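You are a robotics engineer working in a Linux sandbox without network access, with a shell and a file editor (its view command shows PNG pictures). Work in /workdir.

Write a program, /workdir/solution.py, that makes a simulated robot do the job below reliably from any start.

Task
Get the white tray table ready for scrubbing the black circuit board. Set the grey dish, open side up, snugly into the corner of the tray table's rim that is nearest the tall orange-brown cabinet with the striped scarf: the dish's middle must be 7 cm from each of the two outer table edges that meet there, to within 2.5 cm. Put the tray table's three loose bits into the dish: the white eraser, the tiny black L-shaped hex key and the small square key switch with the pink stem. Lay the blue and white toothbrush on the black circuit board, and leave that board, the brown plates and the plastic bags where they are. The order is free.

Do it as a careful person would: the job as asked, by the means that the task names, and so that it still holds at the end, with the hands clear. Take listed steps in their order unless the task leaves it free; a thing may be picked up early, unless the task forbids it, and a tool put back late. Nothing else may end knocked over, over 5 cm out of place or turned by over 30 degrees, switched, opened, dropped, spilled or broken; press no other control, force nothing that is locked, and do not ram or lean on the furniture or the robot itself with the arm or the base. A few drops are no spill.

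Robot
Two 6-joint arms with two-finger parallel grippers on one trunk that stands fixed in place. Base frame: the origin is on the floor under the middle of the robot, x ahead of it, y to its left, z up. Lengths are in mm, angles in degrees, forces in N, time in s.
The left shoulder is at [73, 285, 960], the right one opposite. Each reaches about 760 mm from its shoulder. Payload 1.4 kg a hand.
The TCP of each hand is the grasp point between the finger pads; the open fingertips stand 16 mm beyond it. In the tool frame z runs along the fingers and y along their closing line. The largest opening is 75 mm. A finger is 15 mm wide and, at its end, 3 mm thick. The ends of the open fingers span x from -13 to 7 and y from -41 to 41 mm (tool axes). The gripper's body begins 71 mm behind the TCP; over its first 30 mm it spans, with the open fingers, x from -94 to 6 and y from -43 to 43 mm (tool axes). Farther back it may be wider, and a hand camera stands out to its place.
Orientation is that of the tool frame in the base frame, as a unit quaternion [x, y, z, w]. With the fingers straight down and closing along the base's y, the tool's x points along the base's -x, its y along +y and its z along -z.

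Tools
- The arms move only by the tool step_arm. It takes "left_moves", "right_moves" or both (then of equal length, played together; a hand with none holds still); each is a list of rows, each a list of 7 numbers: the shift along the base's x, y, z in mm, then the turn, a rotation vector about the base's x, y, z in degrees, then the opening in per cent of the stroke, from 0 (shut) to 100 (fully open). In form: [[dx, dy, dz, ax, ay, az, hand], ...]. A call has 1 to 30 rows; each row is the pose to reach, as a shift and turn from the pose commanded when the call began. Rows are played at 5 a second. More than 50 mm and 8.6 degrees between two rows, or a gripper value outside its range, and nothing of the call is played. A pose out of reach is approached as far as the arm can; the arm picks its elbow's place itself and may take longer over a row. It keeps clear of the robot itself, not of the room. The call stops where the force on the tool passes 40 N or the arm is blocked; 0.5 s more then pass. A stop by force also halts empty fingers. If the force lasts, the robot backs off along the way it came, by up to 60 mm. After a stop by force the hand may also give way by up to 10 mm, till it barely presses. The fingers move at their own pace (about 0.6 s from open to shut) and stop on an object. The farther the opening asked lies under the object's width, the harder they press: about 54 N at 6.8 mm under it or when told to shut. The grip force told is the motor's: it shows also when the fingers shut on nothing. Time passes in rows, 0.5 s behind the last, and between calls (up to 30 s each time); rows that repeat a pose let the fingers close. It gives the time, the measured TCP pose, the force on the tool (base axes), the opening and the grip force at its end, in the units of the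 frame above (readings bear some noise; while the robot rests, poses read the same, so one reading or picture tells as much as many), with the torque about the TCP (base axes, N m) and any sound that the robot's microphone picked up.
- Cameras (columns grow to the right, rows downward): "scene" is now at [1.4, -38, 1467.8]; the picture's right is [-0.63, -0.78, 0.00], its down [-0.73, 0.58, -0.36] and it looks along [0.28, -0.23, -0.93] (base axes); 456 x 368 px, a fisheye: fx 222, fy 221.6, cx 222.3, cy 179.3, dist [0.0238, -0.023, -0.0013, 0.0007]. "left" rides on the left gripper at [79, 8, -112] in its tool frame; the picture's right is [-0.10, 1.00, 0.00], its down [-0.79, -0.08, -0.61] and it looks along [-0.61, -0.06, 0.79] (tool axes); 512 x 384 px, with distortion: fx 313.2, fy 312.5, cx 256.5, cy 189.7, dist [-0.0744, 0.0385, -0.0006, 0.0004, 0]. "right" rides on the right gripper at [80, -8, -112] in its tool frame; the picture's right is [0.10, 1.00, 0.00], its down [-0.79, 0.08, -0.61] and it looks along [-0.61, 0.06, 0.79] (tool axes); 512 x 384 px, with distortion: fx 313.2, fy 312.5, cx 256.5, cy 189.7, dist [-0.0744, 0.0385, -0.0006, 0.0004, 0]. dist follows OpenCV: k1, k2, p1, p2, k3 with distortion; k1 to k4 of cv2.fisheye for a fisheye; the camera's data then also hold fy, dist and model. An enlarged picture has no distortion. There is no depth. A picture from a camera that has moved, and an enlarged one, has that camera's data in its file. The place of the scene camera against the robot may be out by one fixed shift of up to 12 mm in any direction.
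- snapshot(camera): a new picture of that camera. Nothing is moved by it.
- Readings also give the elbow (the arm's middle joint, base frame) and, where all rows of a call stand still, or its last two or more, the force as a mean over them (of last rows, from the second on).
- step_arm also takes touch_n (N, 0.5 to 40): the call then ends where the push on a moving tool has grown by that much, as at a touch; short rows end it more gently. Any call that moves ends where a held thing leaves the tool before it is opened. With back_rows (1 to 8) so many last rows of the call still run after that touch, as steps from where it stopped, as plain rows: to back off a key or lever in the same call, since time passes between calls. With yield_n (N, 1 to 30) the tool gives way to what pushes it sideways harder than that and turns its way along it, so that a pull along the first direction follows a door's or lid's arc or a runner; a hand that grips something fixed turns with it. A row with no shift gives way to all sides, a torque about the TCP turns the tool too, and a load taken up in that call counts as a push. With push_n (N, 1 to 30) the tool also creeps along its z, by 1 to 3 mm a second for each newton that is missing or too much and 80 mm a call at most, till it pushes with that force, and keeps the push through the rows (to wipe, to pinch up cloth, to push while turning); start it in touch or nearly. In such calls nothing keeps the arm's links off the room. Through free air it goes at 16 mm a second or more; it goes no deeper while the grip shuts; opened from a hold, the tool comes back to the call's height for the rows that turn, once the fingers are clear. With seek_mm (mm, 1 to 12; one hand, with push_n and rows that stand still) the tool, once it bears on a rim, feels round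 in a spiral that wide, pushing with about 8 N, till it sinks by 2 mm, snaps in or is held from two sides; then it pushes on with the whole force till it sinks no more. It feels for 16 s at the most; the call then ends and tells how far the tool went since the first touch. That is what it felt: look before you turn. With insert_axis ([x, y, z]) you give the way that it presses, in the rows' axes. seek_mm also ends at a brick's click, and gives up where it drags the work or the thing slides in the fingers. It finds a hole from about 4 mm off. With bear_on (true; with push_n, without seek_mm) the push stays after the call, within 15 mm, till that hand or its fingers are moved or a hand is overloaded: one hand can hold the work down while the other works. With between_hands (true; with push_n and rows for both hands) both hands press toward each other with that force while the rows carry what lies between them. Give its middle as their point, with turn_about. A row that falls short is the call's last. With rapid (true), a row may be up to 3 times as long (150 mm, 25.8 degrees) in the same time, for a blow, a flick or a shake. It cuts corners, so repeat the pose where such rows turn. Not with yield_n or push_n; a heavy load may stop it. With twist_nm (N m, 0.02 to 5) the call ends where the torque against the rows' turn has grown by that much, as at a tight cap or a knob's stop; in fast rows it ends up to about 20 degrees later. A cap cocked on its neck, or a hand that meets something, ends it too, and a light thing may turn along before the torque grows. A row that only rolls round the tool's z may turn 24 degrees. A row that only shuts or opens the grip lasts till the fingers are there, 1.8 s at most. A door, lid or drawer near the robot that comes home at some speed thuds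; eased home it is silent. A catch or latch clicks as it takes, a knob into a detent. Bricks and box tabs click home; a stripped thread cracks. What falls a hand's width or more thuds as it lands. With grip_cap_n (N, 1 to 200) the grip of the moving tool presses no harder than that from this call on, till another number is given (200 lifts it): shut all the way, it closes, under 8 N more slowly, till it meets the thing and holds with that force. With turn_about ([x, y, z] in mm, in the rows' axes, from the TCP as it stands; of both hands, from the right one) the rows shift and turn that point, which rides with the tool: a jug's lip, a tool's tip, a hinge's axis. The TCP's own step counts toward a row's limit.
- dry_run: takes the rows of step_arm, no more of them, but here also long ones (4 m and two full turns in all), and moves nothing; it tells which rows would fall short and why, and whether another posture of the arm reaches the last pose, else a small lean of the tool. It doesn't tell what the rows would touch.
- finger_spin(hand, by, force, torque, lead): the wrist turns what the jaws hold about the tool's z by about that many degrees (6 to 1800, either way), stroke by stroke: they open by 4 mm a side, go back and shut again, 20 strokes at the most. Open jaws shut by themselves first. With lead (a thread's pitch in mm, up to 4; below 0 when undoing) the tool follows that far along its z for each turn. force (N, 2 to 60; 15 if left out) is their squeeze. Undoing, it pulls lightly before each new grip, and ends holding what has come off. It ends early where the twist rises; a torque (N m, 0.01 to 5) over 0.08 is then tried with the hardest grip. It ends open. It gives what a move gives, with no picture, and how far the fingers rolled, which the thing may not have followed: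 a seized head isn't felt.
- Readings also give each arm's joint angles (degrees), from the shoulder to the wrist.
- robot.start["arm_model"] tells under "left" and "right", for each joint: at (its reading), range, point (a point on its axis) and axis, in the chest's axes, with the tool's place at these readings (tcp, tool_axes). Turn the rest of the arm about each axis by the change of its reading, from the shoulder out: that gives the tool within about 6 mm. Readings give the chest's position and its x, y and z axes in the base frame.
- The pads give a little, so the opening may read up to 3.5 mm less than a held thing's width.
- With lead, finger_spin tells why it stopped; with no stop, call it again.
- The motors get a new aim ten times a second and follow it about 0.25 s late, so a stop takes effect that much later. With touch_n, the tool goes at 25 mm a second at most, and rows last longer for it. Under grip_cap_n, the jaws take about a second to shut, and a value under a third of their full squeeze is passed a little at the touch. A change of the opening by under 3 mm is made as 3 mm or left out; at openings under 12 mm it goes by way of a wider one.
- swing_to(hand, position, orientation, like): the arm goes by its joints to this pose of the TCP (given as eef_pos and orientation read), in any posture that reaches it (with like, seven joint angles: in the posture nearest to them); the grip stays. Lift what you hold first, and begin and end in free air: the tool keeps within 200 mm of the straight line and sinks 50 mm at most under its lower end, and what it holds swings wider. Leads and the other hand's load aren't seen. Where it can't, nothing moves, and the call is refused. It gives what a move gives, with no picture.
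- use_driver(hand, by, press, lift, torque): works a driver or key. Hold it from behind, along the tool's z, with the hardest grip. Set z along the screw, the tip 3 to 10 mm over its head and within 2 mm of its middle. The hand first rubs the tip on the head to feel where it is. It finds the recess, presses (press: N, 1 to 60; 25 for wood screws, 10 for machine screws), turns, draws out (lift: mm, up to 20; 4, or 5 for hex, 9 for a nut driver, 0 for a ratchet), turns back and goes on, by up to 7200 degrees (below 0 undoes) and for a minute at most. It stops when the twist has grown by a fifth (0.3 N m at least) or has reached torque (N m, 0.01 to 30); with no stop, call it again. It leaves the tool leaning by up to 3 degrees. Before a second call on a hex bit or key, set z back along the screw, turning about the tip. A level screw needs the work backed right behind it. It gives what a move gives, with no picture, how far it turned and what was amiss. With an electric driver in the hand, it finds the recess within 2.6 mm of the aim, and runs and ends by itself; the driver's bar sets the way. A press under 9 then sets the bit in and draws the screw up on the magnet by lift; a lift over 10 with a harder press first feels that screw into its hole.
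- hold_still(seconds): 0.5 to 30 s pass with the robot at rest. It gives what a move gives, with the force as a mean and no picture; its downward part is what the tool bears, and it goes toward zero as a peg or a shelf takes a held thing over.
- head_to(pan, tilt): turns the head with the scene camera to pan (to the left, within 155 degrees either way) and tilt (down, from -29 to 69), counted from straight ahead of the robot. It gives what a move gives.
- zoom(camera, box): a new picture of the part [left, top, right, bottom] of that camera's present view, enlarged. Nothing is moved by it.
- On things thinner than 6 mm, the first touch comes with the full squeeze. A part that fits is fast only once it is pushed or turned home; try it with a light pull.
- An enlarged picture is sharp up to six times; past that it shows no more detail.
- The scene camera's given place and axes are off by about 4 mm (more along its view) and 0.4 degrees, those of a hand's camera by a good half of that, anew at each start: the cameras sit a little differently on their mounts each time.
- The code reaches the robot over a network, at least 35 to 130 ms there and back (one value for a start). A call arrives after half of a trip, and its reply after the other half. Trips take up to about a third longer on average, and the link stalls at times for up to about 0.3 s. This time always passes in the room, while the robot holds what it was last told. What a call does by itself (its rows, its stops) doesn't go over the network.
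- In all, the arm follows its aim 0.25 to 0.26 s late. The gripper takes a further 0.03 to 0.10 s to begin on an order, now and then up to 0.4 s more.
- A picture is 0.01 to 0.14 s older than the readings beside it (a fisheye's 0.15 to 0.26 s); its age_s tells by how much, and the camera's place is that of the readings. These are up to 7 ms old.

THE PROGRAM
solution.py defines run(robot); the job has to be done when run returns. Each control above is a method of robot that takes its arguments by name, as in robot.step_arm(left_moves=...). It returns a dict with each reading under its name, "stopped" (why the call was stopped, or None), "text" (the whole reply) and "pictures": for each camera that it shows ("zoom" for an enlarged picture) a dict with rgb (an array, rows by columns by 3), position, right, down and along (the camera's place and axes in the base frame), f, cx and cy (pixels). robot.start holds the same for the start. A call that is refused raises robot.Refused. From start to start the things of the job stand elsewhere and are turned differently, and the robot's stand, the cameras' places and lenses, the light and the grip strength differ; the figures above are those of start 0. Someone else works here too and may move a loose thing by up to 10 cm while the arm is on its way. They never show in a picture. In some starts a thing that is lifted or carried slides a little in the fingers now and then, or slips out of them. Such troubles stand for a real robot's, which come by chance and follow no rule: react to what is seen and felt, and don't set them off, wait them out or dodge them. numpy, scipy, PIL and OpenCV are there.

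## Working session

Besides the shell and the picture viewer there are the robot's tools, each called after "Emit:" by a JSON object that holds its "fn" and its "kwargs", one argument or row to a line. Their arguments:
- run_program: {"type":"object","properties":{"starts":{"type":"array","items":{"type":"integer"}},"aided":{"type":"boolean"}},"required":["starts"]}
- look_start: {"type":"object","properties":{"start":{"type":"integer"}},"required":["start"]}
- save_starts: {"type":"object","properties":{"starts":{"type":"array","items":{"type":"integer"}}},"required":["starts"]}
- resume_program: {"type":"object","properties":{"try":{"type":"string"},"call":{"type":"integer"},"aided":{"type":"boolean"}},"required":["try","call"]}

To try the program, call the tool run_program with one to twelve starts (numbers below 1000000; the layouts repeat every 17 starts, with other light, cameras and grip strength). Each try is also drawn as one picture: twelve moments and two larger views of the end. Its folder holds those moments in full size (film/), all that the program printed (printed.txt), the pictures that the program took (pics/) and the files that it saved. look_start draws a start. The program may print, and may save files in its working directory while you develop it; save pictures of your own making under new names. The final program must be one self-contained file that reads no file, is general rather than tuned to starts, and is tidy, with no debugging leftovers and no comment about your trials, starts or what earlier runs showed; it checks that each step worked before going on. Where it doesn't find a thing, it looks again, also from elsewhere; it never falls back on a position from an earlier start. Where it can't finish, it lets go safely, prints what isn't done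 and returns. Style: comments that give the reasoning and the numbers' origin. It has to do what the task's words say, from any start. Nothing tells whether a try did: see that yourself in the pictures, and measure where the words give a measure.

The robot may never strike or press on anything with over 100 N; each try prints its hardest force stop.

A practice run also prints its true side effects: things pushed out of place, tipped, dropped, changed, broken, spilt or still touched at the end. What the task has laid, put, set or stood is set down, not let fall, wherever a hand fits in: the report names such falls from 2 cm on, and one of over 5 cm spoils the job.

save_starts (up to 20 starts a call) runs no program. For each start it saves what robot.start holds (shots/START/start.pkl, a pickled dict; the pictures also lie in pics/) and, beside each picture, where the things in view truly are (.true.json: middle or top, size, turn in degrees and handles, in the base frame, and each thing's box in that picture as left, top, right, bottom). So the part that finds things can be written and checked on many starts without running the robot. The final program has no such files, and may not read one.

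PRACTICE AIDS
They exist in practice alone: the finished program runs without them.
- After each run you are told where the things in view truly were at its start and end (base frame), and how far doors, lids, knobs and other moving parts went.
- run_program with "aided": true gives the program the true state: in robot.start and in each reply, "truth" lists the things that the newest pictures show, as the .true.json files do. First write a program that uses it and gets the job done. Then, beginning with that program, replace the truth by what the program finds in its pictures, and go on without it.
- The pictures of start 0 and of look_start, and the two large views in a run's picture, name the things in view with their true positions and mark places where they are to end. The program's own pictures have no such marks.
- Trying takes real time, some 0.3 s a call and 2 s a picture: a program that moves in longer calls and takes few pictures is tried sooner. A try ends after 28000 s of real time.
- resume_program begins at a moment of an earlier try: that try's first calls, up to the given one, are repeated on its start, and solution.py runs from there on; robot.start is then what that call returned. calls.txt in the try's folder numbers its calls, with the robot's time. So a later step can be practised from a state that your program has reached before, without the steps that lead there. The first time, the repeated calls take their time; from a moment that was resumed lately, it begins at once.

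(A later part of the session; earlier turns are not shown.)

Emit:
{"fn": "run_program", "kwargs": {
  "starts": [36,39,41,43],
  "aided": true
}}

```text
start 36: the program ran to its end; ended at 767 s after 462 calls; force stops 0; side effects: none; picture: runs/010_start36/film.png
truly, at the start (base frame, mm): grey test dish middle [573.0, -243.0, 749.0], turned -95.0 degrees; white tray table top [600.0, -150.0, 740.0], turned 180.0 degrees; white eraser middle [387.0, -167.0, 746.0], turned -99.0 degrees; test dish top [573.0, -243.0, 744.0], turned -95.0 degrees; pink stem key switch middle [437.0, -173.0, 747.0], turned 158.0 degrees; flux brush middle [490.0, -120.0, 748.0], turned 180.0 degrees; black circuit board middle [518.0, -37.0, 747.0], turned 180.0 degrees; flat pin box middle [418.0, -406.0, 703.0], turned 160.0 degrees; striped scarf middle [171.0, -456.0, 776.0]; small white carton middle [522.0, -406.0, 711.0], turned -178.0 degrees; kitchen scale middle [380.0, 230.0, 749.0], turned 180.0 degrees; coiled black cable middle [590.0, -416.0, 701.0]; black shawl middle [215.0, -488.0, 671.0]; brown stepped plate middle [516.0, -36.0, 744.0], turned 180.0 degrees; brown stepped plate middle [516.0, -36.0, 741.0], turned 180.0 degrees; kitchen scale tare button middle [325.0, 316.0, 759.0], slid to -0.0 (shut 0.0, open 2.0)
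truly, at the end (base frame, mm): grey test dish middle [408.0, -276.0, 749.0], turned -90.0 degrees; white tray table top [600.0, -150.0, 740.0], turned 180.0 degrees; white eraser middle [402.0, -299.0, 750.0], turned -89.0 degrees; test dish top [408.0, -276.0, 744.0], turned -90.0 degrees; small hex key middle [401.0, -249.0, 746.0], turned -148.0 degrees; pink stem key switch middle [388.0, -259.0, 752.0], turned -86.0 degrees; flux brush middle [512.0, -53.0, 756.0], turned -178.0 degrees; black circuit board middle [518.0, -36.0, 747.0], turned 180.0 degrees; kitchen scale tare button middle [325.0, 316.0, 759.0], slid to -0.0 (shut 0.0, open 2.0); kitchen scale middle [380.0, 230.0, 749.0], turned 180.0 degrees; sponge middle [325.0, 450.0, 756.0]; striped scarf middle [171.0, -456.0, 776.0]; flat pin box middle [418.0, -406.0, 703.0], turned 160.0 degrees; black probe middle [576.0, 243.0, 745.0], turned -90.0 degrees; black shawl middle [215.0, -488.0, 671.0]; small white carton middle [522.0, -406.0, 711.0], turned -178.0 degrees
truly, parts that move: kitchen scale tare button slides from 0 (shut) to 2 (open) mm: -0 at the start, -0 to -0 on the way, -0 at the end
Setback with the key switch: it is not where it was.
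Setback with the key switch: injected slip.
Setback with the key switch: injected slip.
Setback with the toothbrush: injected slip.
Setback with the toothbrush: injected slip.
Not seen in its place: key switch.

start 39: the program ran to its end; ended at 334 s after 193 calls; force stops 0; side effects: none; picture: runs/010_start39/film.png
truly, at the start (base frame, mm): grey test dish middle [510.0, -270.0, 749.0], turned -180.0 degrees; white tray table top [550.0, -150.0, 740.0], turned -180.0 degrees; white eraser middle [370.0, -196.0, 746.0], turned 89.0 degrees; test dish top [510.0, -270.0, 744.0], turned -180.0 degrees; small hex key middle [424.0, -172.0, 742.0], turned 125.0 degrees; flux brush middle [440.0, -120.0, 748.0], turned -180.0 degrees; black circuit board middle [468.0, -36.0, 747.0], turned 180.0 degrees; flat pin box middle [368.0, -406.0, 703.0], turned 160.0 degrees; kitchen scale middle [330.0, 230.0, 749.0], turned 180.0 degrees; brown stepped plate middle [466.0, -36.0, 744.0], turned 180.0 degrees; brown stepped plate middle [466.0, -36.0, 741.0], turned 180.0 degrees; striped scarf middle [121.0, -456.0, 776.0]; small white carton middle [472.0, -406.0, 711.0], turned -178.0 degrees; black shawl middle [165.0, -488.0, 671.0]; coiled black cable middle [540.0, -416.0, 701.0]; black probe middle [526.0, 243.0, 745.0], turned -90.0 degrees
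truly, at the end (base frame, mm): grey test dish middle [367.0, -286.0, 749.0], turned -180.0 degrees; white tray table top [550.0, -150.0, 740.0], turned -180.0 degrees; white eraser middle [351.0, -297.0, 750.0], turned 92.0 degrees; test dish top [367.0, -286.0, 744.0], turned -180.0 degrees; small hex key middle [341.0, -261.0, 746.0], turned 68.0 degrees; pink stem key switch middle [394.0, -261.0, 751.0], turned 19.0 degrees; flux brush middle [470.0, -53.0, 756.0], turned -177.0 degrees; black circuit board middle [468.0, -36.0, 747.0], turned 180.0 degrees; kitchen scale middle [330.0, 230.0, 749.0], turned 180.0 degrees; sponge middle [275.0, 450.0, 756.0]; striped scarf middle [121.0, -456.0, 776.0]; flat pin box middle [368.0, -406.0, 703.0], turned 160.0 degrees; black probe middle [526.0, 243.0, 745.0], turned -90.0 degrees; small white carton middle [472.0, -406.0, 711.0], turned -178.0 degrees; red probe middle [571.0, 243.0, 745.0], turned -91.0 degrees; black shawl middle [165.0, -488.0, 671.0]
Setback with the key switch: injected slip.
All is in its place.

start 41: the program ran to its end; ended at 733 s after 383 calls; force stops 0; side effects: none; picture: runs/010_start41/film.png
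truly, at the start (base frame, mm): grey test dish middle [464.0, -259.0, 749.0], turned 2.0 degrees; white tray table top [550.0, -150.0, 740.0], turned 180.0 degrees; white eraser middle [344.0, -161.0, 746.0], turned -88.0 degrees; test dish top [464.0, -259.0, 744.0], turned 2.0 degrees; pink stem key switch middle [598.0, -281.0, 747.0], turned -178.0 degrees; flux brush middle [440.0, -120.0, 748.0], turned 180.0 degrees; black circuit board middle [468.0, -37.0, 747.0], turned 180.0 degrees; kitchen scale middle [330.0, 230.0, 749.0], turned 180.0 degrees; brown stepped plate middle [466.0, -36.0, 744.0], turned 180.0 degrees; brown stepped plate middle [466.0, -36.0, 741.0], turned 180.0 degrees; flat pin box middle [368.0, -406.0, 703.0], turned 160.0 degrees; striped scarf middle [121.0, -456.0, 776.0]; small white carton middle [472.0, -406.0, 711.0], turned -178.0 degrees; black probe middle [526.0, 243.0, 745.0], turned -90.0 degrees; audio jack middle [607.0, 7.0, 743.0], turned 173.0 degrees; narrow red and cream diode strip middle [605.0, -34.0, 742.0], turned 93.0 degrees
truly, at the end (base frame, mm): grey test dish middle [339.0, -320.0, 756.0], turned 7.0 degrees; white tray table top [550.0, -150.0, 740.0], turned 180.0 degrees; white eraser middle [409.0, -204.0, 752.0], turned 95.0 degrees; test dish top [339.0, -320.0, 751.0], turned 7.0 degrees; small hex key middle [384.0, -287.0, 753.0], turned -9.0 degrees; pink stem key switch middle [308.0, -302.0, 758.0], turned -176.0 degrees; flux brush middle [471.0, -48.0, 756.0], turned -177.0 degrees; black circuit board middle [468.0, -37.0, 747.0], turned 180.0 degrees; kitchen scale middle [330.0, 230.0, 749.0], turned 180.0 degrees; sponge middle [275.0, 450.0, 756.0]; striped scarf middle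 [121.0, -456.0, 776.0]; flat pin box middle [368.0, -406.0, 703.0], turned 160.0 degrees; black probe middle [526.0, 243.0, 745.0], turned -90.0 degrees; small white carton middle [472.0, -406.0, 711.0], turned -178.0 degrees; red probe middle [571.0, 243.0, 745.0], turned -91.0 degrees; black shawl middle [165.0, -488.0, 671.0]
Setback with the eraser: injected slip.
Setback with the eraser: it is not where it was.
Setback with the eraser: it is not where it was.
Setback with the eraser: it is not where it was.
Setback with the eraser: it is not where it was.
Setback with the eraser: it is not where it was.
Setback with the eraser: it is not where it was.
Setback with the eraser: it is not where it was.
Setback with the hex key: injected slip.
Setback with the hex key: it is not where it was.
Setback with the hex key: it is not where it was.
Setback with the hex key: it is not where it was.
Not seen in its place: eraser, grey dish.

start 43: the program ran to its end; ended at 1010 s after 521 calls; force stops 0; side effects: none; picture: runs/010_start43/film.png
truly, at the start (base frame, mm): grey test dish middle [497.0, -268.0, 749.0], turned 175.0 degrees; white tray table top [550.0, -150.0, 740.0], turned 180.0 degrees; white eraser middle [350.0, -167.0, 746.0], turned -17.0 degrees; test dish top [497.0, -268.0, 744.0], turned 175.0 degrees; small hex key middle [405.0, -198.0, 742.0], turned -91.0 degrees; pink stem key switch middle [544.0, -166.0, 747.0], turned 175.0 degrees; flux brush middle [502.0, -125.0, 748.0], turned -178.0 degrees; black circuit board middle [468.0, -37.0, 747.0], turned 180.0 degrees; kitchen scale middle [330.0, 230.0, 749.0], turned 180.0 degrees; brown stepped plate middle [466.0, -36.0, 744.0], turned 180.0 degrees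; brown stepped plate middle [466.0, -36.0, 741.0], turned 180.0 degrees; kitchen scale tare button middle [275.0, 316.0, 759.0], slid to -0.0 (shut 0.0, open 2.0); striped scarf middle [121.0, -456.0, 776.0]; flat pin box middle [368.0, -406.0, 703.0], turned 160.0 degrees; small white carton middle [472.0, -406.0, 711.0], turned -178.0 degrees; audio jack middle [607.0, 7.0, 743.0], turned 173.0 degrees
truly, at the end (base frame, mm): grey test dish middle [497.0, -375.0, 746.0], turned 175.0 degrees; white tray table top [550.0, -150.0, 740.0], turned 180.0 degrees; white eraser middle [423.0, -226.0, 752.0], turned 156.0 degrees; test dish top [497.0, -373.0, 741.0], turned 175.0 degrees; small hex key middle [449.0, -234.0, 742.0], turned -25.0 degrees; pink stem key switch middle [477.0, -320.0, 761.0], turned 174.0 degrees; flux brush middle [469.0, -49.0, 756.0], turned -177.0 degrees; black circuit board middle [468.0, -37.0, 747.0], turned 180.0 degrees; kitchen scale middle [330.0, 230.0, 749.0], turned 180.0 degrees; sponge middle [275.0, 450.0, 756.0]; striped scarf middle [121.0, -456.0, 776.0]; flat pin box middle [368.0, -406.0, 703.0], turned 160.0 degrees; black probe middle [526.0, 243.0, 745.0], turned -90.0 degrees; small white carton middle [472.0, -406.0, 711.0], turned -178.0 degrees; red probe middle [571.0, 243.0, 745.0], turned -91.0 degrees; black shawl middle [165.0, -488.0, 671.0]
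truly, parts that move: kitchen scale tare button slides from 0 (shut) to 2 (open) mm: -0 at the start, -0 to -0 on the way, -0 at the end
Setback with the eraser: injected slip.
Setback with the eraser: it is not where it was.
Setback with the eraser: it is not where it was.
Setback with the eraser: it is not where it was.
Setback with the eraser: it is not where it was.
Setback with the eraser: it is not where it was.
Setback with the eraser: it is not where it was.
Setback with the eraser: it is not where it was.
Setback with the key switch: injected slip.
Setback with the hex key: a finger came down on something.
Setback with the hex key: injected slip.
Setback with the key switch: injected slip.
Setback with the key switch: a finger came down on something.
Setback with the key switch: it is not where it was.
Setback with the hex key: it is not where it was.
Setback with the key switch: a finger came down on something.
Setback with the hex key: it is not where it was.
Setback with the key switch: it is not where it was.
Setback with the hex key: it is not where it was.
Not seen in its place: eraser, key switch, hex key, grey dish.
```

```bash
cd /workdir; ls; ls src tmp runs; wc -l src/*.py
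```

```text
build.sh
pics
runs
shots
solution.py
src
start0
tmp
runs:
002_start0
003_start0
003_start2
003_start4
003_start8
004_start1
004_start10
004_start14
004_start15
004_start16
004_start19
004_start3
004_start4
004_start5
004_start7
004_start8
004_start9
005_start3
005_start8
006_start3
006_start4
006_start8
007_start17
007_start18
007_start21
007_start23
007_start28
007_start29
007_start30
007_start32
008_start34
008_start40
008_start47
009_start34
009_start47
010_start36
010_start39
010_start41
010_start43

src:
dev.py
p0_head.py
p1_geometry.py
p2_things.py
p3_head.py
p4_calibration.py
p5_arm.py
p6_plan.py
p7_job.py
x1.py
x2.py
x3.py

tmp:
a.png
a0.png
a1.png
a1.py
b.png
c1.py
c2.py
c3.py
c4.py
c5.py
c6.py
c7.pkl
c9.pkl
collect.py
d0.py
d1.py
d2.py
d3.py
d4.py
d5.py
e1.py
ed.py
f1.py
f2.py
g1.py
g2.py
g3.py
g4.py
g4a.txt
g5.py
g6.py
g7.py
g7a.txt
k1.py
lib.py
m_right0.png
m_right1.png
m_scene0.png
m_scene1.png
mk.py
mont.py
mos.pkl
notes.py
o0
o1
pe.py
poses.pkl
rimcal.pkl
rp.py
s0_left.png
s0_right.png
s0_scene.png
sv.py
truth.py
v1.py
v2.py
   23 src/dev.py
    8 src/p0_head.py
  213 src/p1_geometry.py
  309 src/p2_things.py
  132 src/p3_head.py
  136 src/p4_calibration.py
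  167 src/p5_arm.py
  147 src/p6_plan.py
  247 src/p7_job.py
   61 src/x1.py
   31 src/x2.py
   17 src/x3.py
 1491 total
```

```bash
cd /workdir; cat src/p0_head.py src/p1_geometry.py src/p2_things.py
```

```text
import copy
from collections import namedtuple
from functools import cached_property

import cv2
import numpy as np
from scipy import ndimage
from scipy.spatial.transform import Rotation
# ----------------------------------------------------------------- geometry

def frame(rotation=np.eye(3), place=(0, 0, 0)):
    """A 4 x 4 pose from a rotation matrix and a position."""
    pose = np.eye(4)
    pose[:3, :3], pose[:3, 3] = rotation, place
    return pose


def turn(rotation_vector):
    """The matrix of a rotation vector given in degrees."""
    return Rotation.from_rotvec(rotation_vector, degrees=True).as_matrix()


def apply(pose, points):
    return np.asarray(points, float) @ pose[:3, :3].T + pose[:3, 3]


def nudged(pose, change):
    """The pose shifted by change[:3] and turned about its own origin by change[3:]."""
    return frame(turn(change[3:]) @ pose[:3, :3], pose[:3, 3] + change[:3])


def difference(pose, other):
    """The change for which nudged(other, change) is pose."""
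    spin = Rotation.from_matrix(pose[:3, :3] @ other[:3, :3].T).as_rotvec(degrees=True)
    return np.r_[pose[:3, 3] - other[:3, 3], spin]


def flat(spot):
    """The pose of a spot. A spot is [x, y, z, yaw]: where a thing's foot lies on the tray."""
    return frame(turn([0, 0, spot[3]]), spot[:3])


def placed(spots, points):
    """Points of a thing (m x 3) as they lie at each of n spots (n x m x 3)."""
    spots = np.atleast_2d(spots).astype(np.float32)
    x, y, z = np.asarray(points, np.float32).T
    cos, sin = np.cos(np.radians(spots[:, 3:])), np.sin(np.radians(spots[:, 3:]))
    return np.stack([spots[:, :1] + cos * x - sin * y, spots[:, 1:2] + sin * x + cos * y,
                     spots[:, 2:3] + z], -1)


def lattice(*axes):
    """Every combination of the given values, one to a row."""
    return np.stack(np.meshgrid(*axes, indexing="ij"), -1).reshape(-1, len(axes)).astype(float)


def wrapped(angle, period=360.0):
    return (angle + period / 2) % period - period / 2


def sides(length, width, height, corner, spacing):
    """Points on the straight parts of a rectangle's sides, and their outward normals."""
    points, normals = [], []
    for normal, reach, span in (((1, 0), length, width), ((-1, 0), length, width),
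                                ((0, 1), width, length), ((0, -1), width, length)):
        count = max(2, round((span - 2 * corner) / spacing) + 1)
        for along in np.linspace(corner - span / 2, span / 2 - corner, count):
            points.append([normal[0] * reach / 2 + normal[1] * along,
                           normal[1] * reach / 2 + normal[0] * along, height])
            normals.append([*normal, 0])
    return np.array(points, float), np.array(normals, float)


# ----------------------------------------------------------------- pictures

def lookup(image, pixels):
    """The image at fractional [column, row] positions, for an array of any shape."""
    count = pixels[..., 0].size
    padded = np.zeros((-(-count // 1024) * 1024, 2), np.float32)  # remap wants a short, wide map
    padded[:count] = pixels.reshape(-1, 2)
    values = cv2.remap(image, padded.reshape(-1, 1024, 2), None, cv2.INTER_LINEAR,
                       borderMode=cv2.BORDER_REPLICATE)
    return values.reshape(len(padded), -1)[:count].reshape(pixels.shape[:-1] + image.shape[2:])


def blurred(image, sigma, weight=None):
    """Gaussian blur; with a weight, of only those pixels that it lets count."""
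    if weight is None:
        return cv2.GaussianBlur(image, (0, 0), sigma)
    return blurred(image * weight, sigma) / (blurred(weight, sigma) + 1e-6)


def disc(radius):
    size = 2 * round(radius) + 1
    return cv2.getStructuringElement(cv2.MORPH_ELLIPSE, (size, size))


class Camera:
    """One picture, and the pose that it was taken from (at first, as the robot gives it)."""

    def __init__(self, picture):
        self.data = picture
        self.rgb = np.asarray(picture["rgb"], np.float32)
        axes = np.stack([picture["right"], picture["down"], picture["along"]], 1)
        self.pose = frame(Rotation.from_matrix(axes).as_matrix(), picture["position"])
        self.free = np.zeros(self.rgb.shape[:2], np.uint8)  # 0: the border or the robot's own hand
        self.free[2:-2, 2:-2] = 1

    def at(self, pose):
        moved = copy.copy(self)
        moved.pose = pose
        return moved

    @property
    def eye(self):
        return self.pose[:3, 3]

    def project(self, points):
        """Pixels of points, by OpenCV's lens models."""
        local = (np.asarray(points, float) - self.eye) @ self.pose[:3, :3]
        depth = np.maximum(local[..., 2], 1e-3)
        x, y = local[..., 0] / depth, local[..., 1] / depth
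        k = self.data.get("dist")
        if k is not None and self.data["model"] == "fisheye":
            radius = np.hypot(x, y) + 1e-9
            angle = np.arctan(radius)
            scale = angle * np.polyval([*k[::-1], 1], angle ** 2) / radius
            x, y = x * scale, y * scale
        elif k is not None:
            r2 = np.minimum(x * x + y * y, 1.5)  # beyond the picture's corners the model folds back
            scale = np.polyval([k[4], k[1], k[0], 1], r2)
            x, y = (x * scale + 2 * k[2] * x * y + k[3] * (r2 + 2 * x * x),
                    y * scale + 2 * k[3] * x * y + k[2] * (r2 + 2 * y * y))
        return np.stack([self.data["f"] * x + self.data["cx"],
                         self.data.get("fy", self.data["f"]) * y + self.data["cy"]], -1)

    def sample(self, points):
        """The colours at points, and whether the picture shows them."""
        pixels = self.project(points)
        return lookup(self.rgb, pixels), lookup(self.free, pixels) > 0


class TopView:
    """Pictures from one eye point, redrawn as a map of the tray's top (rows x, columns y)."""

    def __init__(self, cameras, low, high, step):
        self.eye, self.low, self.step = cameras[0].eye, np.array(low, float), step
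        xs, ys = np.arange(low[0], high[0], step), np.arange(low[1], high[1], step)
        self.ground = lattice(xs, ys, [0]).reshape(len(xs), len(ys), 3)
        total, weight = 0.0, 0.0
        for camera in cameras:  # overlaps are faded into each other, so that no seam shows
            pixels = camera.project(self.ground)
            share = lookup(cv2.distanceTransform(camera.free, cv2.DIST_L2, 3), pixels)
            total, weight = total + lookup(camera.rgb, pixels) * share[..., None], weight + share
        self.seen = (weight > 0.5).astype(np.float32)
        # Logarithms turn ratios, which the light's strength leaves alone, into differences.
        # The 8 keeps the grain of black pixels small. The tray fills most of the view and is
        # white, so the median takes the colour cast out.
        colour = np.log(total / np.maximum(weight, 1e-6)[..., None] + 8).astype(np.float32)
        shown = colour[self.seen > 0] if self.seen.any() else colour.reshape(-1, 3)
        bright = shown[shown.sum(1) >= np.median(shown.sum(1))]
        self.colour = (colour - np.median(bright, 0)) * self.seen[..., None]
        self.light = self.colour.mean(2)
        self._layers = {}

    def pixels(self, points):
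        """Where points show in the map: what stands above the top is seen shifted away."""
        stretch = self.eye[2] / (self.eye[2] - points[..., 2:])
        ground = self.eye[:2] + (points[..., :2] - self.eye[:2]) * stretch
        return (ground - self.low)[..., ::-1] / self.step

    def layer(self, name, blur):
        """A picture of one property, blurred by so many millimetres."""
        if (name, blur) not in self._layers:
            if name == "colour":
                image = np.dstack([self.smooth(self.colour[..., i], blur) for i in range(3)])
            else:
                image = self.smooth(getattr(self, name), blur)
            self._layers[name, blur] = image
        return self._layers[name, blur]

    def read(self, name, blur, points):
        return lookup(self.layer(name, blur), self.pixels(points))

    def shows(self, points):
        return lookup(self.inside, self.pixels(points))

    def smooth(self, image, millimetres):
        return blurred(image, millimetres / self.step, self.seen)

    @cached_property
    def inside(self):
        """What is seen, less a margin in which blurred values can't be trusted."""
        return cv2.erode(self.seen, disc(1.5 / self.step), borderValue=0)

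    @cached_property
    def white(self):
        """The weakest of the three colours: low on wood as well as on anything dark."""
        return self.colour.min(2)

    @cached_property
    def blue(self):
        """0 to 1. Blue over red is about 0.8 on the brush's grip, 0.2 on the dish."""
        return np.clip((self.smooth(self.colour[..., 2] - self.colour[..., 0], 0.5) - 0.25) / 0.35, 0, 1)

    @cached_property
    def pink(self):
        """Red over green beyond what a warm light gives (that takes from blue, too)."""
        red, green, blue = np.moveaxis(self.colour, 2, 0)
        return red - green - 0.6 * np.maximum(green - blue, 0)

    @cached_property
    def dark(self):
        """How much darker a patch up to 12 mm across is than what lies around it."""
        light = self.smooth(self.light, 0.4)
        return cv2.morphologyEx(light, cv2.MORPH_BLACKHAT, disc(6 / self.step))

    @cached_property
    def busy(self):
        """Fine detail: high at edges and on texture, low on the bare top and in soft shadows."""
        return np.abs(self.smooth(self.light, 0.8) - self.smooth(self.light, 2.0))

# ----------------------------------------------------------------- the things
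# Sizes are the things' own. Scores compare edges and hues with their surroundings, so that they
# hold under any light; "enough" lies between a thing's score and that of its best look-alike.

DISH, BRUSH = "grey dish", "toothbrush"
ERASER, SWITCH, HEX_KEY = BITS = ("eraser", "key switch", "hex key")
BOARD_TOP = 8  # the circuit board on its two plates

# Where the fingertips go in a thing's frame, the turn of their closing line from its y, the width
# between them, and how many millimetres of room it is worth to have a better grip instead.
Grip = namedtuple("Grip", "place angle width cost")


def tally(view, points, votes, share=1.0):
    """The mean vote of the probes that are in sight; fewer than 60 % of them count for less."""
    weight = view.shows(points) * share
    whole = np.broadcast_to(share, weight.shape).sum(1)
    return (votes * weight).sum(1) / np.maximum(weight.sum(1), 0.6 * whole + 1e-6)


def walls(view, spots, length, width, corner, spacing):
    """Probes at the foot of a box's sides, their normals, and which sides face the camera."""
    points, normals = sides(length, width, 0, corner, spacing)
    points, normals = placed(spots, points), placed(spots * [0, 0, 0, 1], normals)
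    return points, normals, ((view.eye - points) * normals).sum(-1) > 0


def step_across(view, name, blur, points, normals):
    """A layer's value just inside an edge less its value just outside."""
    reach = normals * 1.6 * blur
    return view.read(name, blur, points - reach) - view.read(name, blur, points + reach)


class Thing:
    """A thing in one way of lying. Its score, up to about 1, says how well it explains a view at
    a spot. It repeats after a turn by period; stride and twist are the steps of the search."""

    spot, match = None, 0.0

    def at(self, spot, match=0.0):
        thing = copy.copy(self)
        thing.spot, thing.match = np.asarray(spot, float), match
        return thing

    @property
    def pose(self):
        return flat(self.spot)

    def beyond(self, places):
        """How far places lie outside its footprint; below 0 inside."""
        local = (places[..., :2] - self.spot[:2]) @ self.pose[:2, :2]
        return (np.abs(local) - [self.length / 2, self.width / 2]).max(-1)

    def find(self, view, support, near=None, radius=15):
        """The thing where it fits a view best, or None. Support gives the height at which it
        would rest at each place, and NaN where it can't be."""
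        stride = round(self.stride / view.step)
        places = view.ground[::stride, ::stride, :2]
        # What is seen of a thing lies beyond its foot, by its height's parallax.
        places = places + (view.eye[:2] - places) * self.height / 2 / view.eye[2]
        if near is None:
            places = places[(self.candidates(view) & (view.seen > 0))[::stride, ::stride]]
        else:
            places = places[np.linalg.norm(places - near[:2], axis=-1) < radius]
        places = np.c_[places, support(places)] if len(places) else np.zeros((0, 3))
        places = places[np.isfinite(places[:, 2])]
        if not len(places):
            return None
        yaws = np.arange(0, self.period, self.twist)
        scores = np.array([self.score(view, np.c_[places, np.full(len(places), yaw)], self.stride / 2)
                           for yaw in yaws])
        peaks, found = scores.max(0), []
        while len(found) < 6 and peaks.max() > -1:  # blurred scores mislead, so several get a closer look
            i = peaks.argmax()
            found.append(self.refine(view, np.r_[places[i], yaws[scores[:, i].argmax()]]))
            peaks[np.linalg.norm(places - places[i], axis=1) < 2.5 * self.stride] = -1
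        return max((thing for thing in found if thing.match > self.enough),
                   key=lambda thing: thing.match, default=None)

    def refine(self, view, spot):
        """Climb to the best spot nearby, in ever smaller steps on ever sharper pictures."""
        pattern = lattice(*[(-2, -1, 0, 1, 2)] * 2, [0], (-2, -1, 0, 1, 2))
        pattern *= [self.stride, self.stride, 0, self.twist]
        for scale in (0.5, 0.25, 0.12, 0.06):
            spots = spot + pattern * scale
            scores = self.score(view, spots, max(0.5, self.stride * scale * 0.8))
            spot = spots[scores.argmax()]
        return self.at(spot, float(scores.max()))


class Tray(Thing):
    length, width, height = 520, 400, 0
    period, stride, twist, enough = 180, 20, 6, 0.4
    half = np.array([length, width]) / 2
    top = 740  # above the floor; the fit to its edges takes up a few centimetres either way
    rim_width, rim_height = 17, 7

    def candidates(self, view):
        return view.layer("white", 60) > -0.6

    def score(self, view, spots, blur):
        points, normals, _ = walls(view, spots, self.length, self.width, 30, 30)
        return tally(view, points, np.tanh(step_across(view, "white", max(blur, 4), points, normals) / 0.4))

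    def edges(self, eye):
        """Points on its outline as seen from an eye, and the normals of the planes of sight."""
        points, normals = sides(self.length, self.width, 0, 30, 6)
        facing = ((eye - points) * normals).sum(1, keepdims=True) > 0
        # Seen from outside, the white ends at the underside; else on the rim's rounded flank.
        points += np.where(facing, [0, 0, -11], [0, 0, 0.5] - 1.7 * normals)
        across = np.cross(np.cross([0, 0, 1], normals), eye - points)
        return points, across / np.linalg.norm(across, axis=1, keepdims=True)


class Dish(Thing):
    name = DISH
    length, width, height = 115, 95, 18
    period, stride, twist, enough = 180, 5, 7.5, 0.64
    wall, floor = 2.5, 4  # the thickness of its side and of its bottom
    # It is wider than the hand opens, so it is pinched by a side, one fingertip on its bottom.
    grips = ([Grip((x, y, 4), 0, 2.5, abs(x) / 15) for x in (-24, -12, 0, 12, 24) for y in (-46.2, 46.2)]
             + [Grip((x, y, 4), 90, 2.5, abs(y) / 15) for x in (-56.2, 56.2) for y in (-14, 0, 14)])

    def candidates(self, view):
        return (view.layer("light", 12) < -0.15) & (view.layer("light", 12) > -1.2)

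    def score(self, view, spots, blur):
        points, normals, facing = walls(view, spots, self.length, self.width, 12, 10)
        top = points + [0, 0, self.height - 1.5]  # the lip is rounded off
        # Its outline is the foot of the near sides and the lip of the far ones. The far sides
        # differ from their shadow mostly in hue, which therefore counts three times.
        outline = np.where(facing[..., None], points, top)
        step = step_across(view, "colour", blur, outline, normals)
        contrast = np.hypot(step.mean(-1), 3 * np.maximum(step[..., 2] - step[..., 0], 0))
        # Behind the near lip the eye falls on the shaded bottom.
        lip = top - normals * self.wall
        shade = -step_across(view, "light", blur, lip, normals)
        edge = tally(view, np.hstack([outline, lip]), np.tanh(np.hstack([contrast / 0.15, shade / 0.25])),
                     np.hstack([np.ones(facing.shape), facing]))
        # Along its sides the bottom is a plain grey, between the tray's white and the board's black.
        inner = top - normals * 8
        grey = np.minimum(np.tanh((0.85 - np.abs(view.read("light", blur, inner) + 0.95)) / 0.2),
                          1.5 - view.read("busy", 2, inner) / 0.04)
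        return 0.75 * edge + 0.25 * tally(view, inner, grey.clip(-1, 1))


class Eraser(Thing):
    name = ERASER
    period, stride, twist, enough = 180, 3, 12, 0.55

    def __init__(self, width, height):
        self.length, self.width, self.height = 45, width, height
        self.grips = [Grip((x, 0, 0), 0, width, abs(x) / 8) for x in (-12, -6, 0, 6, 12)]
        self.grips.append(Grip((0, 0, 0), 90, self.length, 1.5))

    def candidates(self, view):
        lighter = view.layer("light", 3) > view.layer("light", 16) - 0.02
        return lighter & (view.layer("busy", 2) < 0.015) & (view.layer("busy", 10) > 0.005)

    def score(self, view, spots, blur):
        # White on white: its top is lighter than the soft shadow that lies all round it. Where
        # a side is in sight, that may be lighter or darker than the top. In the dish or on the
        # board, which are darker, it has to stand out more.
        points, normals, facing = walls(view, spots, self.length, self.width, 3, 4.5)
        top = points + [0, 0, self.height - 2]  # its edges are rounded off
        lip = step_across(view, "light", blur, top, normals)
        foot = step_across(view, "light", blur, points, normals)
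        votes = np.tanh(np.where(facing, np.abs(lip) + foot.clip(0), lip) / np.where(spots[:, 2:3] > 0, 0.2, 0.08))
        # Two sides are also found in any nook between dark things, so the worst side counts.
        ways = sides(self.length, self.width, 0, 3, 4.5)[1]
        worst = np.min([1 - tally(view, top, 1 - votes, (ways == way).all(1))
                        for way in np.unique(ways, axis=0)], axis=0)
        face = placed(spots, lattice(np.linspace(-0.4, 0.4, 5) * self.length,
                                     np.linspace(-0.3, 0.3, 3) * self.width, [self.height]))
        flaws = np.maximum(view.read("busy", 1, face) / 0.03, -view.read("white", blur, face) - 0.55)
        return 0.55 * tally(view, top, votes) + 0.45 * worst - 0.4 * tally(view, face, flaws.clip(0, 2))


class Switch(Thing):
    name = SWITCH
    length, width, height = 16, 16, 15
    period, stride, twist, enough = 90, 2, 15, 0.7
    grips = [Grip((0, 0, 0), angle, 15, 0) for angle in (0, 90)]

    def candidates(self, view):
        return cv2.dilate(view.layer("pink", 1), disc(7 / view.step)) > 0.05

    def score(self, view, spots, blur):
        # A black base 14 mm square and 6 high, a white cap up to 11 mm, a pink stem on it.
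        points, normals, facing = walls(view, spots, 14, 14, 2.5, 3)
        foot = np.tanh(-step_across(view, "light", blur, points, normals) / 0.4)
        seam = points - normals * 0.5 + [0, 0, 6]
        cap = np.tanh(step_across(view, "light", blur, seam, normals) / 0.4)
        stem = view.read("pink", max(blur, 0.8), placed(spots, [[0, 0, 13.5]]))[:, 0]
        around = view.read("pink", 0.8, placed(spots, lattice((-5, 5), (-5, 5), [11]))).max(1)
        shape = (tally(view, points, foot, facing) + tally(view, seam, cap, facing)) / 2
        return 0.6 * shape + 0.4 * np.tanh((stem - np.maximum(around, 0)) / 0.12)


class ToppledSwitch(Thing):
    """The switch on its side, as a slip may leave it. Its stem may be hidden then, so it is found
    and held by its black base, which stands on edge at x = 0, with the cap to either side."""

    name = SWITCH
    length, width, height = 22, 16, 15
    period, stride, twist, enough = 180, 2, 20, 0.42
    grips = [Grip((0, 0, 0), 0, 15, 0), Grip((0, 0, 0), 90, 22, 3)]
    # Probes on each face that can show, its normal, and whether it is black.
    faces = ((lattice((-1.5, 1.5), (-5, 0, 5), [14]), (0, 0, 1), True),
             (lattice([-3], (-5, 0, 5), (2, 7, 12)), (-1, 0, 0), True),
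             (lattice([0], [7], (3, 11)), (0, 1, 0), True), (lattice([0], [-7], (3, 11)), (0, -1, 0), True),
             (lattice([6], (-4, 0, 4), [13]), (0, 0, 1), False), (lattice([8], (-4, 4), (4, 10)), (1, 0, 0), False))

    def candidates(self, view):
        return (view.layer("light", 4) < view.layer("light", 14) - 0.12) & (view.layer("light", 14) > -1.2)

    def score(self, view, spots, blur):
        # Shadows in the dish can look like it, so a find on the bare top goes before one in there.
        fits = [self._fit(view, spots + [0, 0, 0, flip], blur) for flip in (0, 180)]
        return np.maximum(*fits) - 0.12 * (spots[:, 2] > 0)

    def _fit(self, view, spots, blur):
        points, normals, black = map(np.array, zip(*[(point, normal, black) for face, normal, black in self.faces
                                                     for point in face]))
        points, normals = placed(spots, points), placed(spots * [0, 0, 0, 1], normals)
        rays = view.eye - points
        facing = (rays * normals).sum(-1) > 0.25 * np.linalg.norm(rays, axis=-1)
        light = view.read("light", blur, points)
        level = tally(view, points, light, facing & black)[:, None]
        # The base is evenly dark, darker than any shadow, and all round it it is lighter again.
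        ring, outward, near = walls(view, spots, 7, 15, 1, 4)
        ring += 2.5 * outward + np.where(near[..., None], 0, [0, 0, 14])
        contrast = np.sort((view.read("light", blur, ring) - level) * view.shows(ring))
        dimmest = contrast[:, :contrast.shape[1] // 2]
        uneven = np.abs(light - level) / dimmest[:, -1:].clip(0.2)
        return (0.5 * np.tanh(dimmest / 0.5).mean(1)
                + 0.2 * tally(view, points, np.tanh((light - level) / 0.5), facing & ~black)
                - 0.6 * tally(view, points, uneven, facing & black) - (level[:, 0] + 1).clip(0))


class HexKey(Thing):
    name = HEX_KEY
    length, width, height = 32, 13, 2
    period, stride, twist, enough = 360, 2, 10, 0.73

    def __init__(self, side):
        """Side is 1 or -1: the way, along y, that the short leg points from the long one."""
        mirror = np.array([1, side, 1])
        self.line = np.r_[lattice(np.linspace(-12.5, 15, 10), [-5.5], [1]),
                          lattice([-15], (-3, -0.3, 2.4, 5), [1])] * mirror
        self.across = np.array([[0, 1, 0]] * 10 + [[1, 0, 0]] * 4)
        self.clear = np.array([[20, -5.5, 1], [-20, -5.5, 1], [-15, -10.5, 1], [-15, 10.5, 1], [-21, 2, 1],
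                               [-6, -12, 1], [8, -12, 1], [-5, 2, 1], [8, 1, 1]]) * mirror
        # By the long leg, clear of the short one; or else from end to end.
        self.grips = [Grip((x, -5.5 * side, 0), 0, 2.3, abs(x - 3) / 4) for x in (3, 9)]
        self.grips.append(Grip((0, -4.5 * side, 0), 90, self.length, 4))

    def candidates(self, view):
        thin = view.layer("light", 2.5) - view.layer("light", 0.6)
        lines = cv2.dilate(thin, disc(7 / view.step)) > 0.1
        return lines & (view.layer("dark", 4) < 0.25) & (view.layer("light", 6) > -1.7)

    def score(self, view, spots, blur):
        # A thin line that is darker than both its banks, and ends where the key ends.
        line, bank = placed(spots, self.line), self.across * (1.8 + 1.5 * blur)
        banks = np.minimum(view.read("light", blur, placed(spots, self.line + bank)),
                           view.read("light", blur, placed(spots, self.line - bank)))
        ridge = np.tanh((banks - view.read("light", blur, line)) * (0.5 + blur) / 0.25)
        stray = np.tanh(view.read("dark", blur, placed(spots, self.clear)) / 0.5).mean(1)
        # Any crack looks like the long leg, so the short one counts nearly as much.
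        long, short = (tally(view, line, ridge, share) for share in self.across.T[1::-1])
        return 0.55 * long + 0.45 * short - 0.8 * stray


class Brush(Thing):
    name = BRUSH
    length, width, height = 190, 15, 17
    period, stride, twist, enough = 360, 4, 6, 0.5
    # Along x, toward the head: the blue sleeve runs from -72 to 0 mm, with these half widths.
    sleeve = np.array([[-66, 7.0], [-56, 7.4], [-46, 7.5], [-36, 7.4], [-26, 7.0], [-16, 6.4], [-6, 5.7]])
    # Best on the sleeve near the middle, where it hangs level.
    grips = [Grip((x, 0, 0), 0, width, abs(x + 15) / 15)
             for x, width in ((-55, 15), (-35, 15), (-15, 13), (5, 11), (30, 8))]

    def candidates(self, view):
        sleeve = cv2.erode(view.blue, disc(2 / view.step)) > 0.6
        return cv2.distanceTransform((~sleeve).astype(np.uint8), cv2.DIST_L2, 3) * view.step < 14

    def score(self, view, spots, blur):
        x, half = np.r_[self.sleeve, self.sleeve * [1, -1]].T
        points = np.r_[np.c_[x, half, 0 * x + 5], lattice((-72, 0), (-2, 0, 2), [7.5])]
        normals = np.r_[np.c_[0 * x, np.sign(half), 0 * x], lattice((-1, 1), (0, 0, 0), [0])]
        points, normals = placed(spots, points), placed(spots * [0, 0, 0, 1], normals)
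        sleeve = tally(view, points, step_across(view, "blue", max(blur, 0.8), points, normals))
        # The head's end is the one where the white neck goes on, to the bristles.
        neck = lattice((28, 38, 48, 58), [0], [6])
        banks = np.maximum(*(view.read("light", blur, placed(spots, neck + [0, y, 0])) for y in (-7, 7)))
        ridge = np.tanh((view.read("light", blur, placed(spots, neck)) - banks) / 0.08)
        bristles = placed(spots, lattice((70, 78, 86), [0], [14]))
        head = (ridge * view.shows(placed(spots, neck))).mean(1) + \
            (np.tanh(view.read("busy", 2, bristles) / 0.03) * view.shows(bristles)).mean(1)
        return 0.9 * sleeve + 0.1 * head


TRAY = Tray()
# The dish comes first, since it carries what lies in it.
FORMS = {DISH: [Dish()], BRUSH: [Brush()], ERASER: [Eraser(24, 12)], SWITCH: [Switch()],
         HEX_KEY: [HexKey(1), HexKey(-1)]}
```

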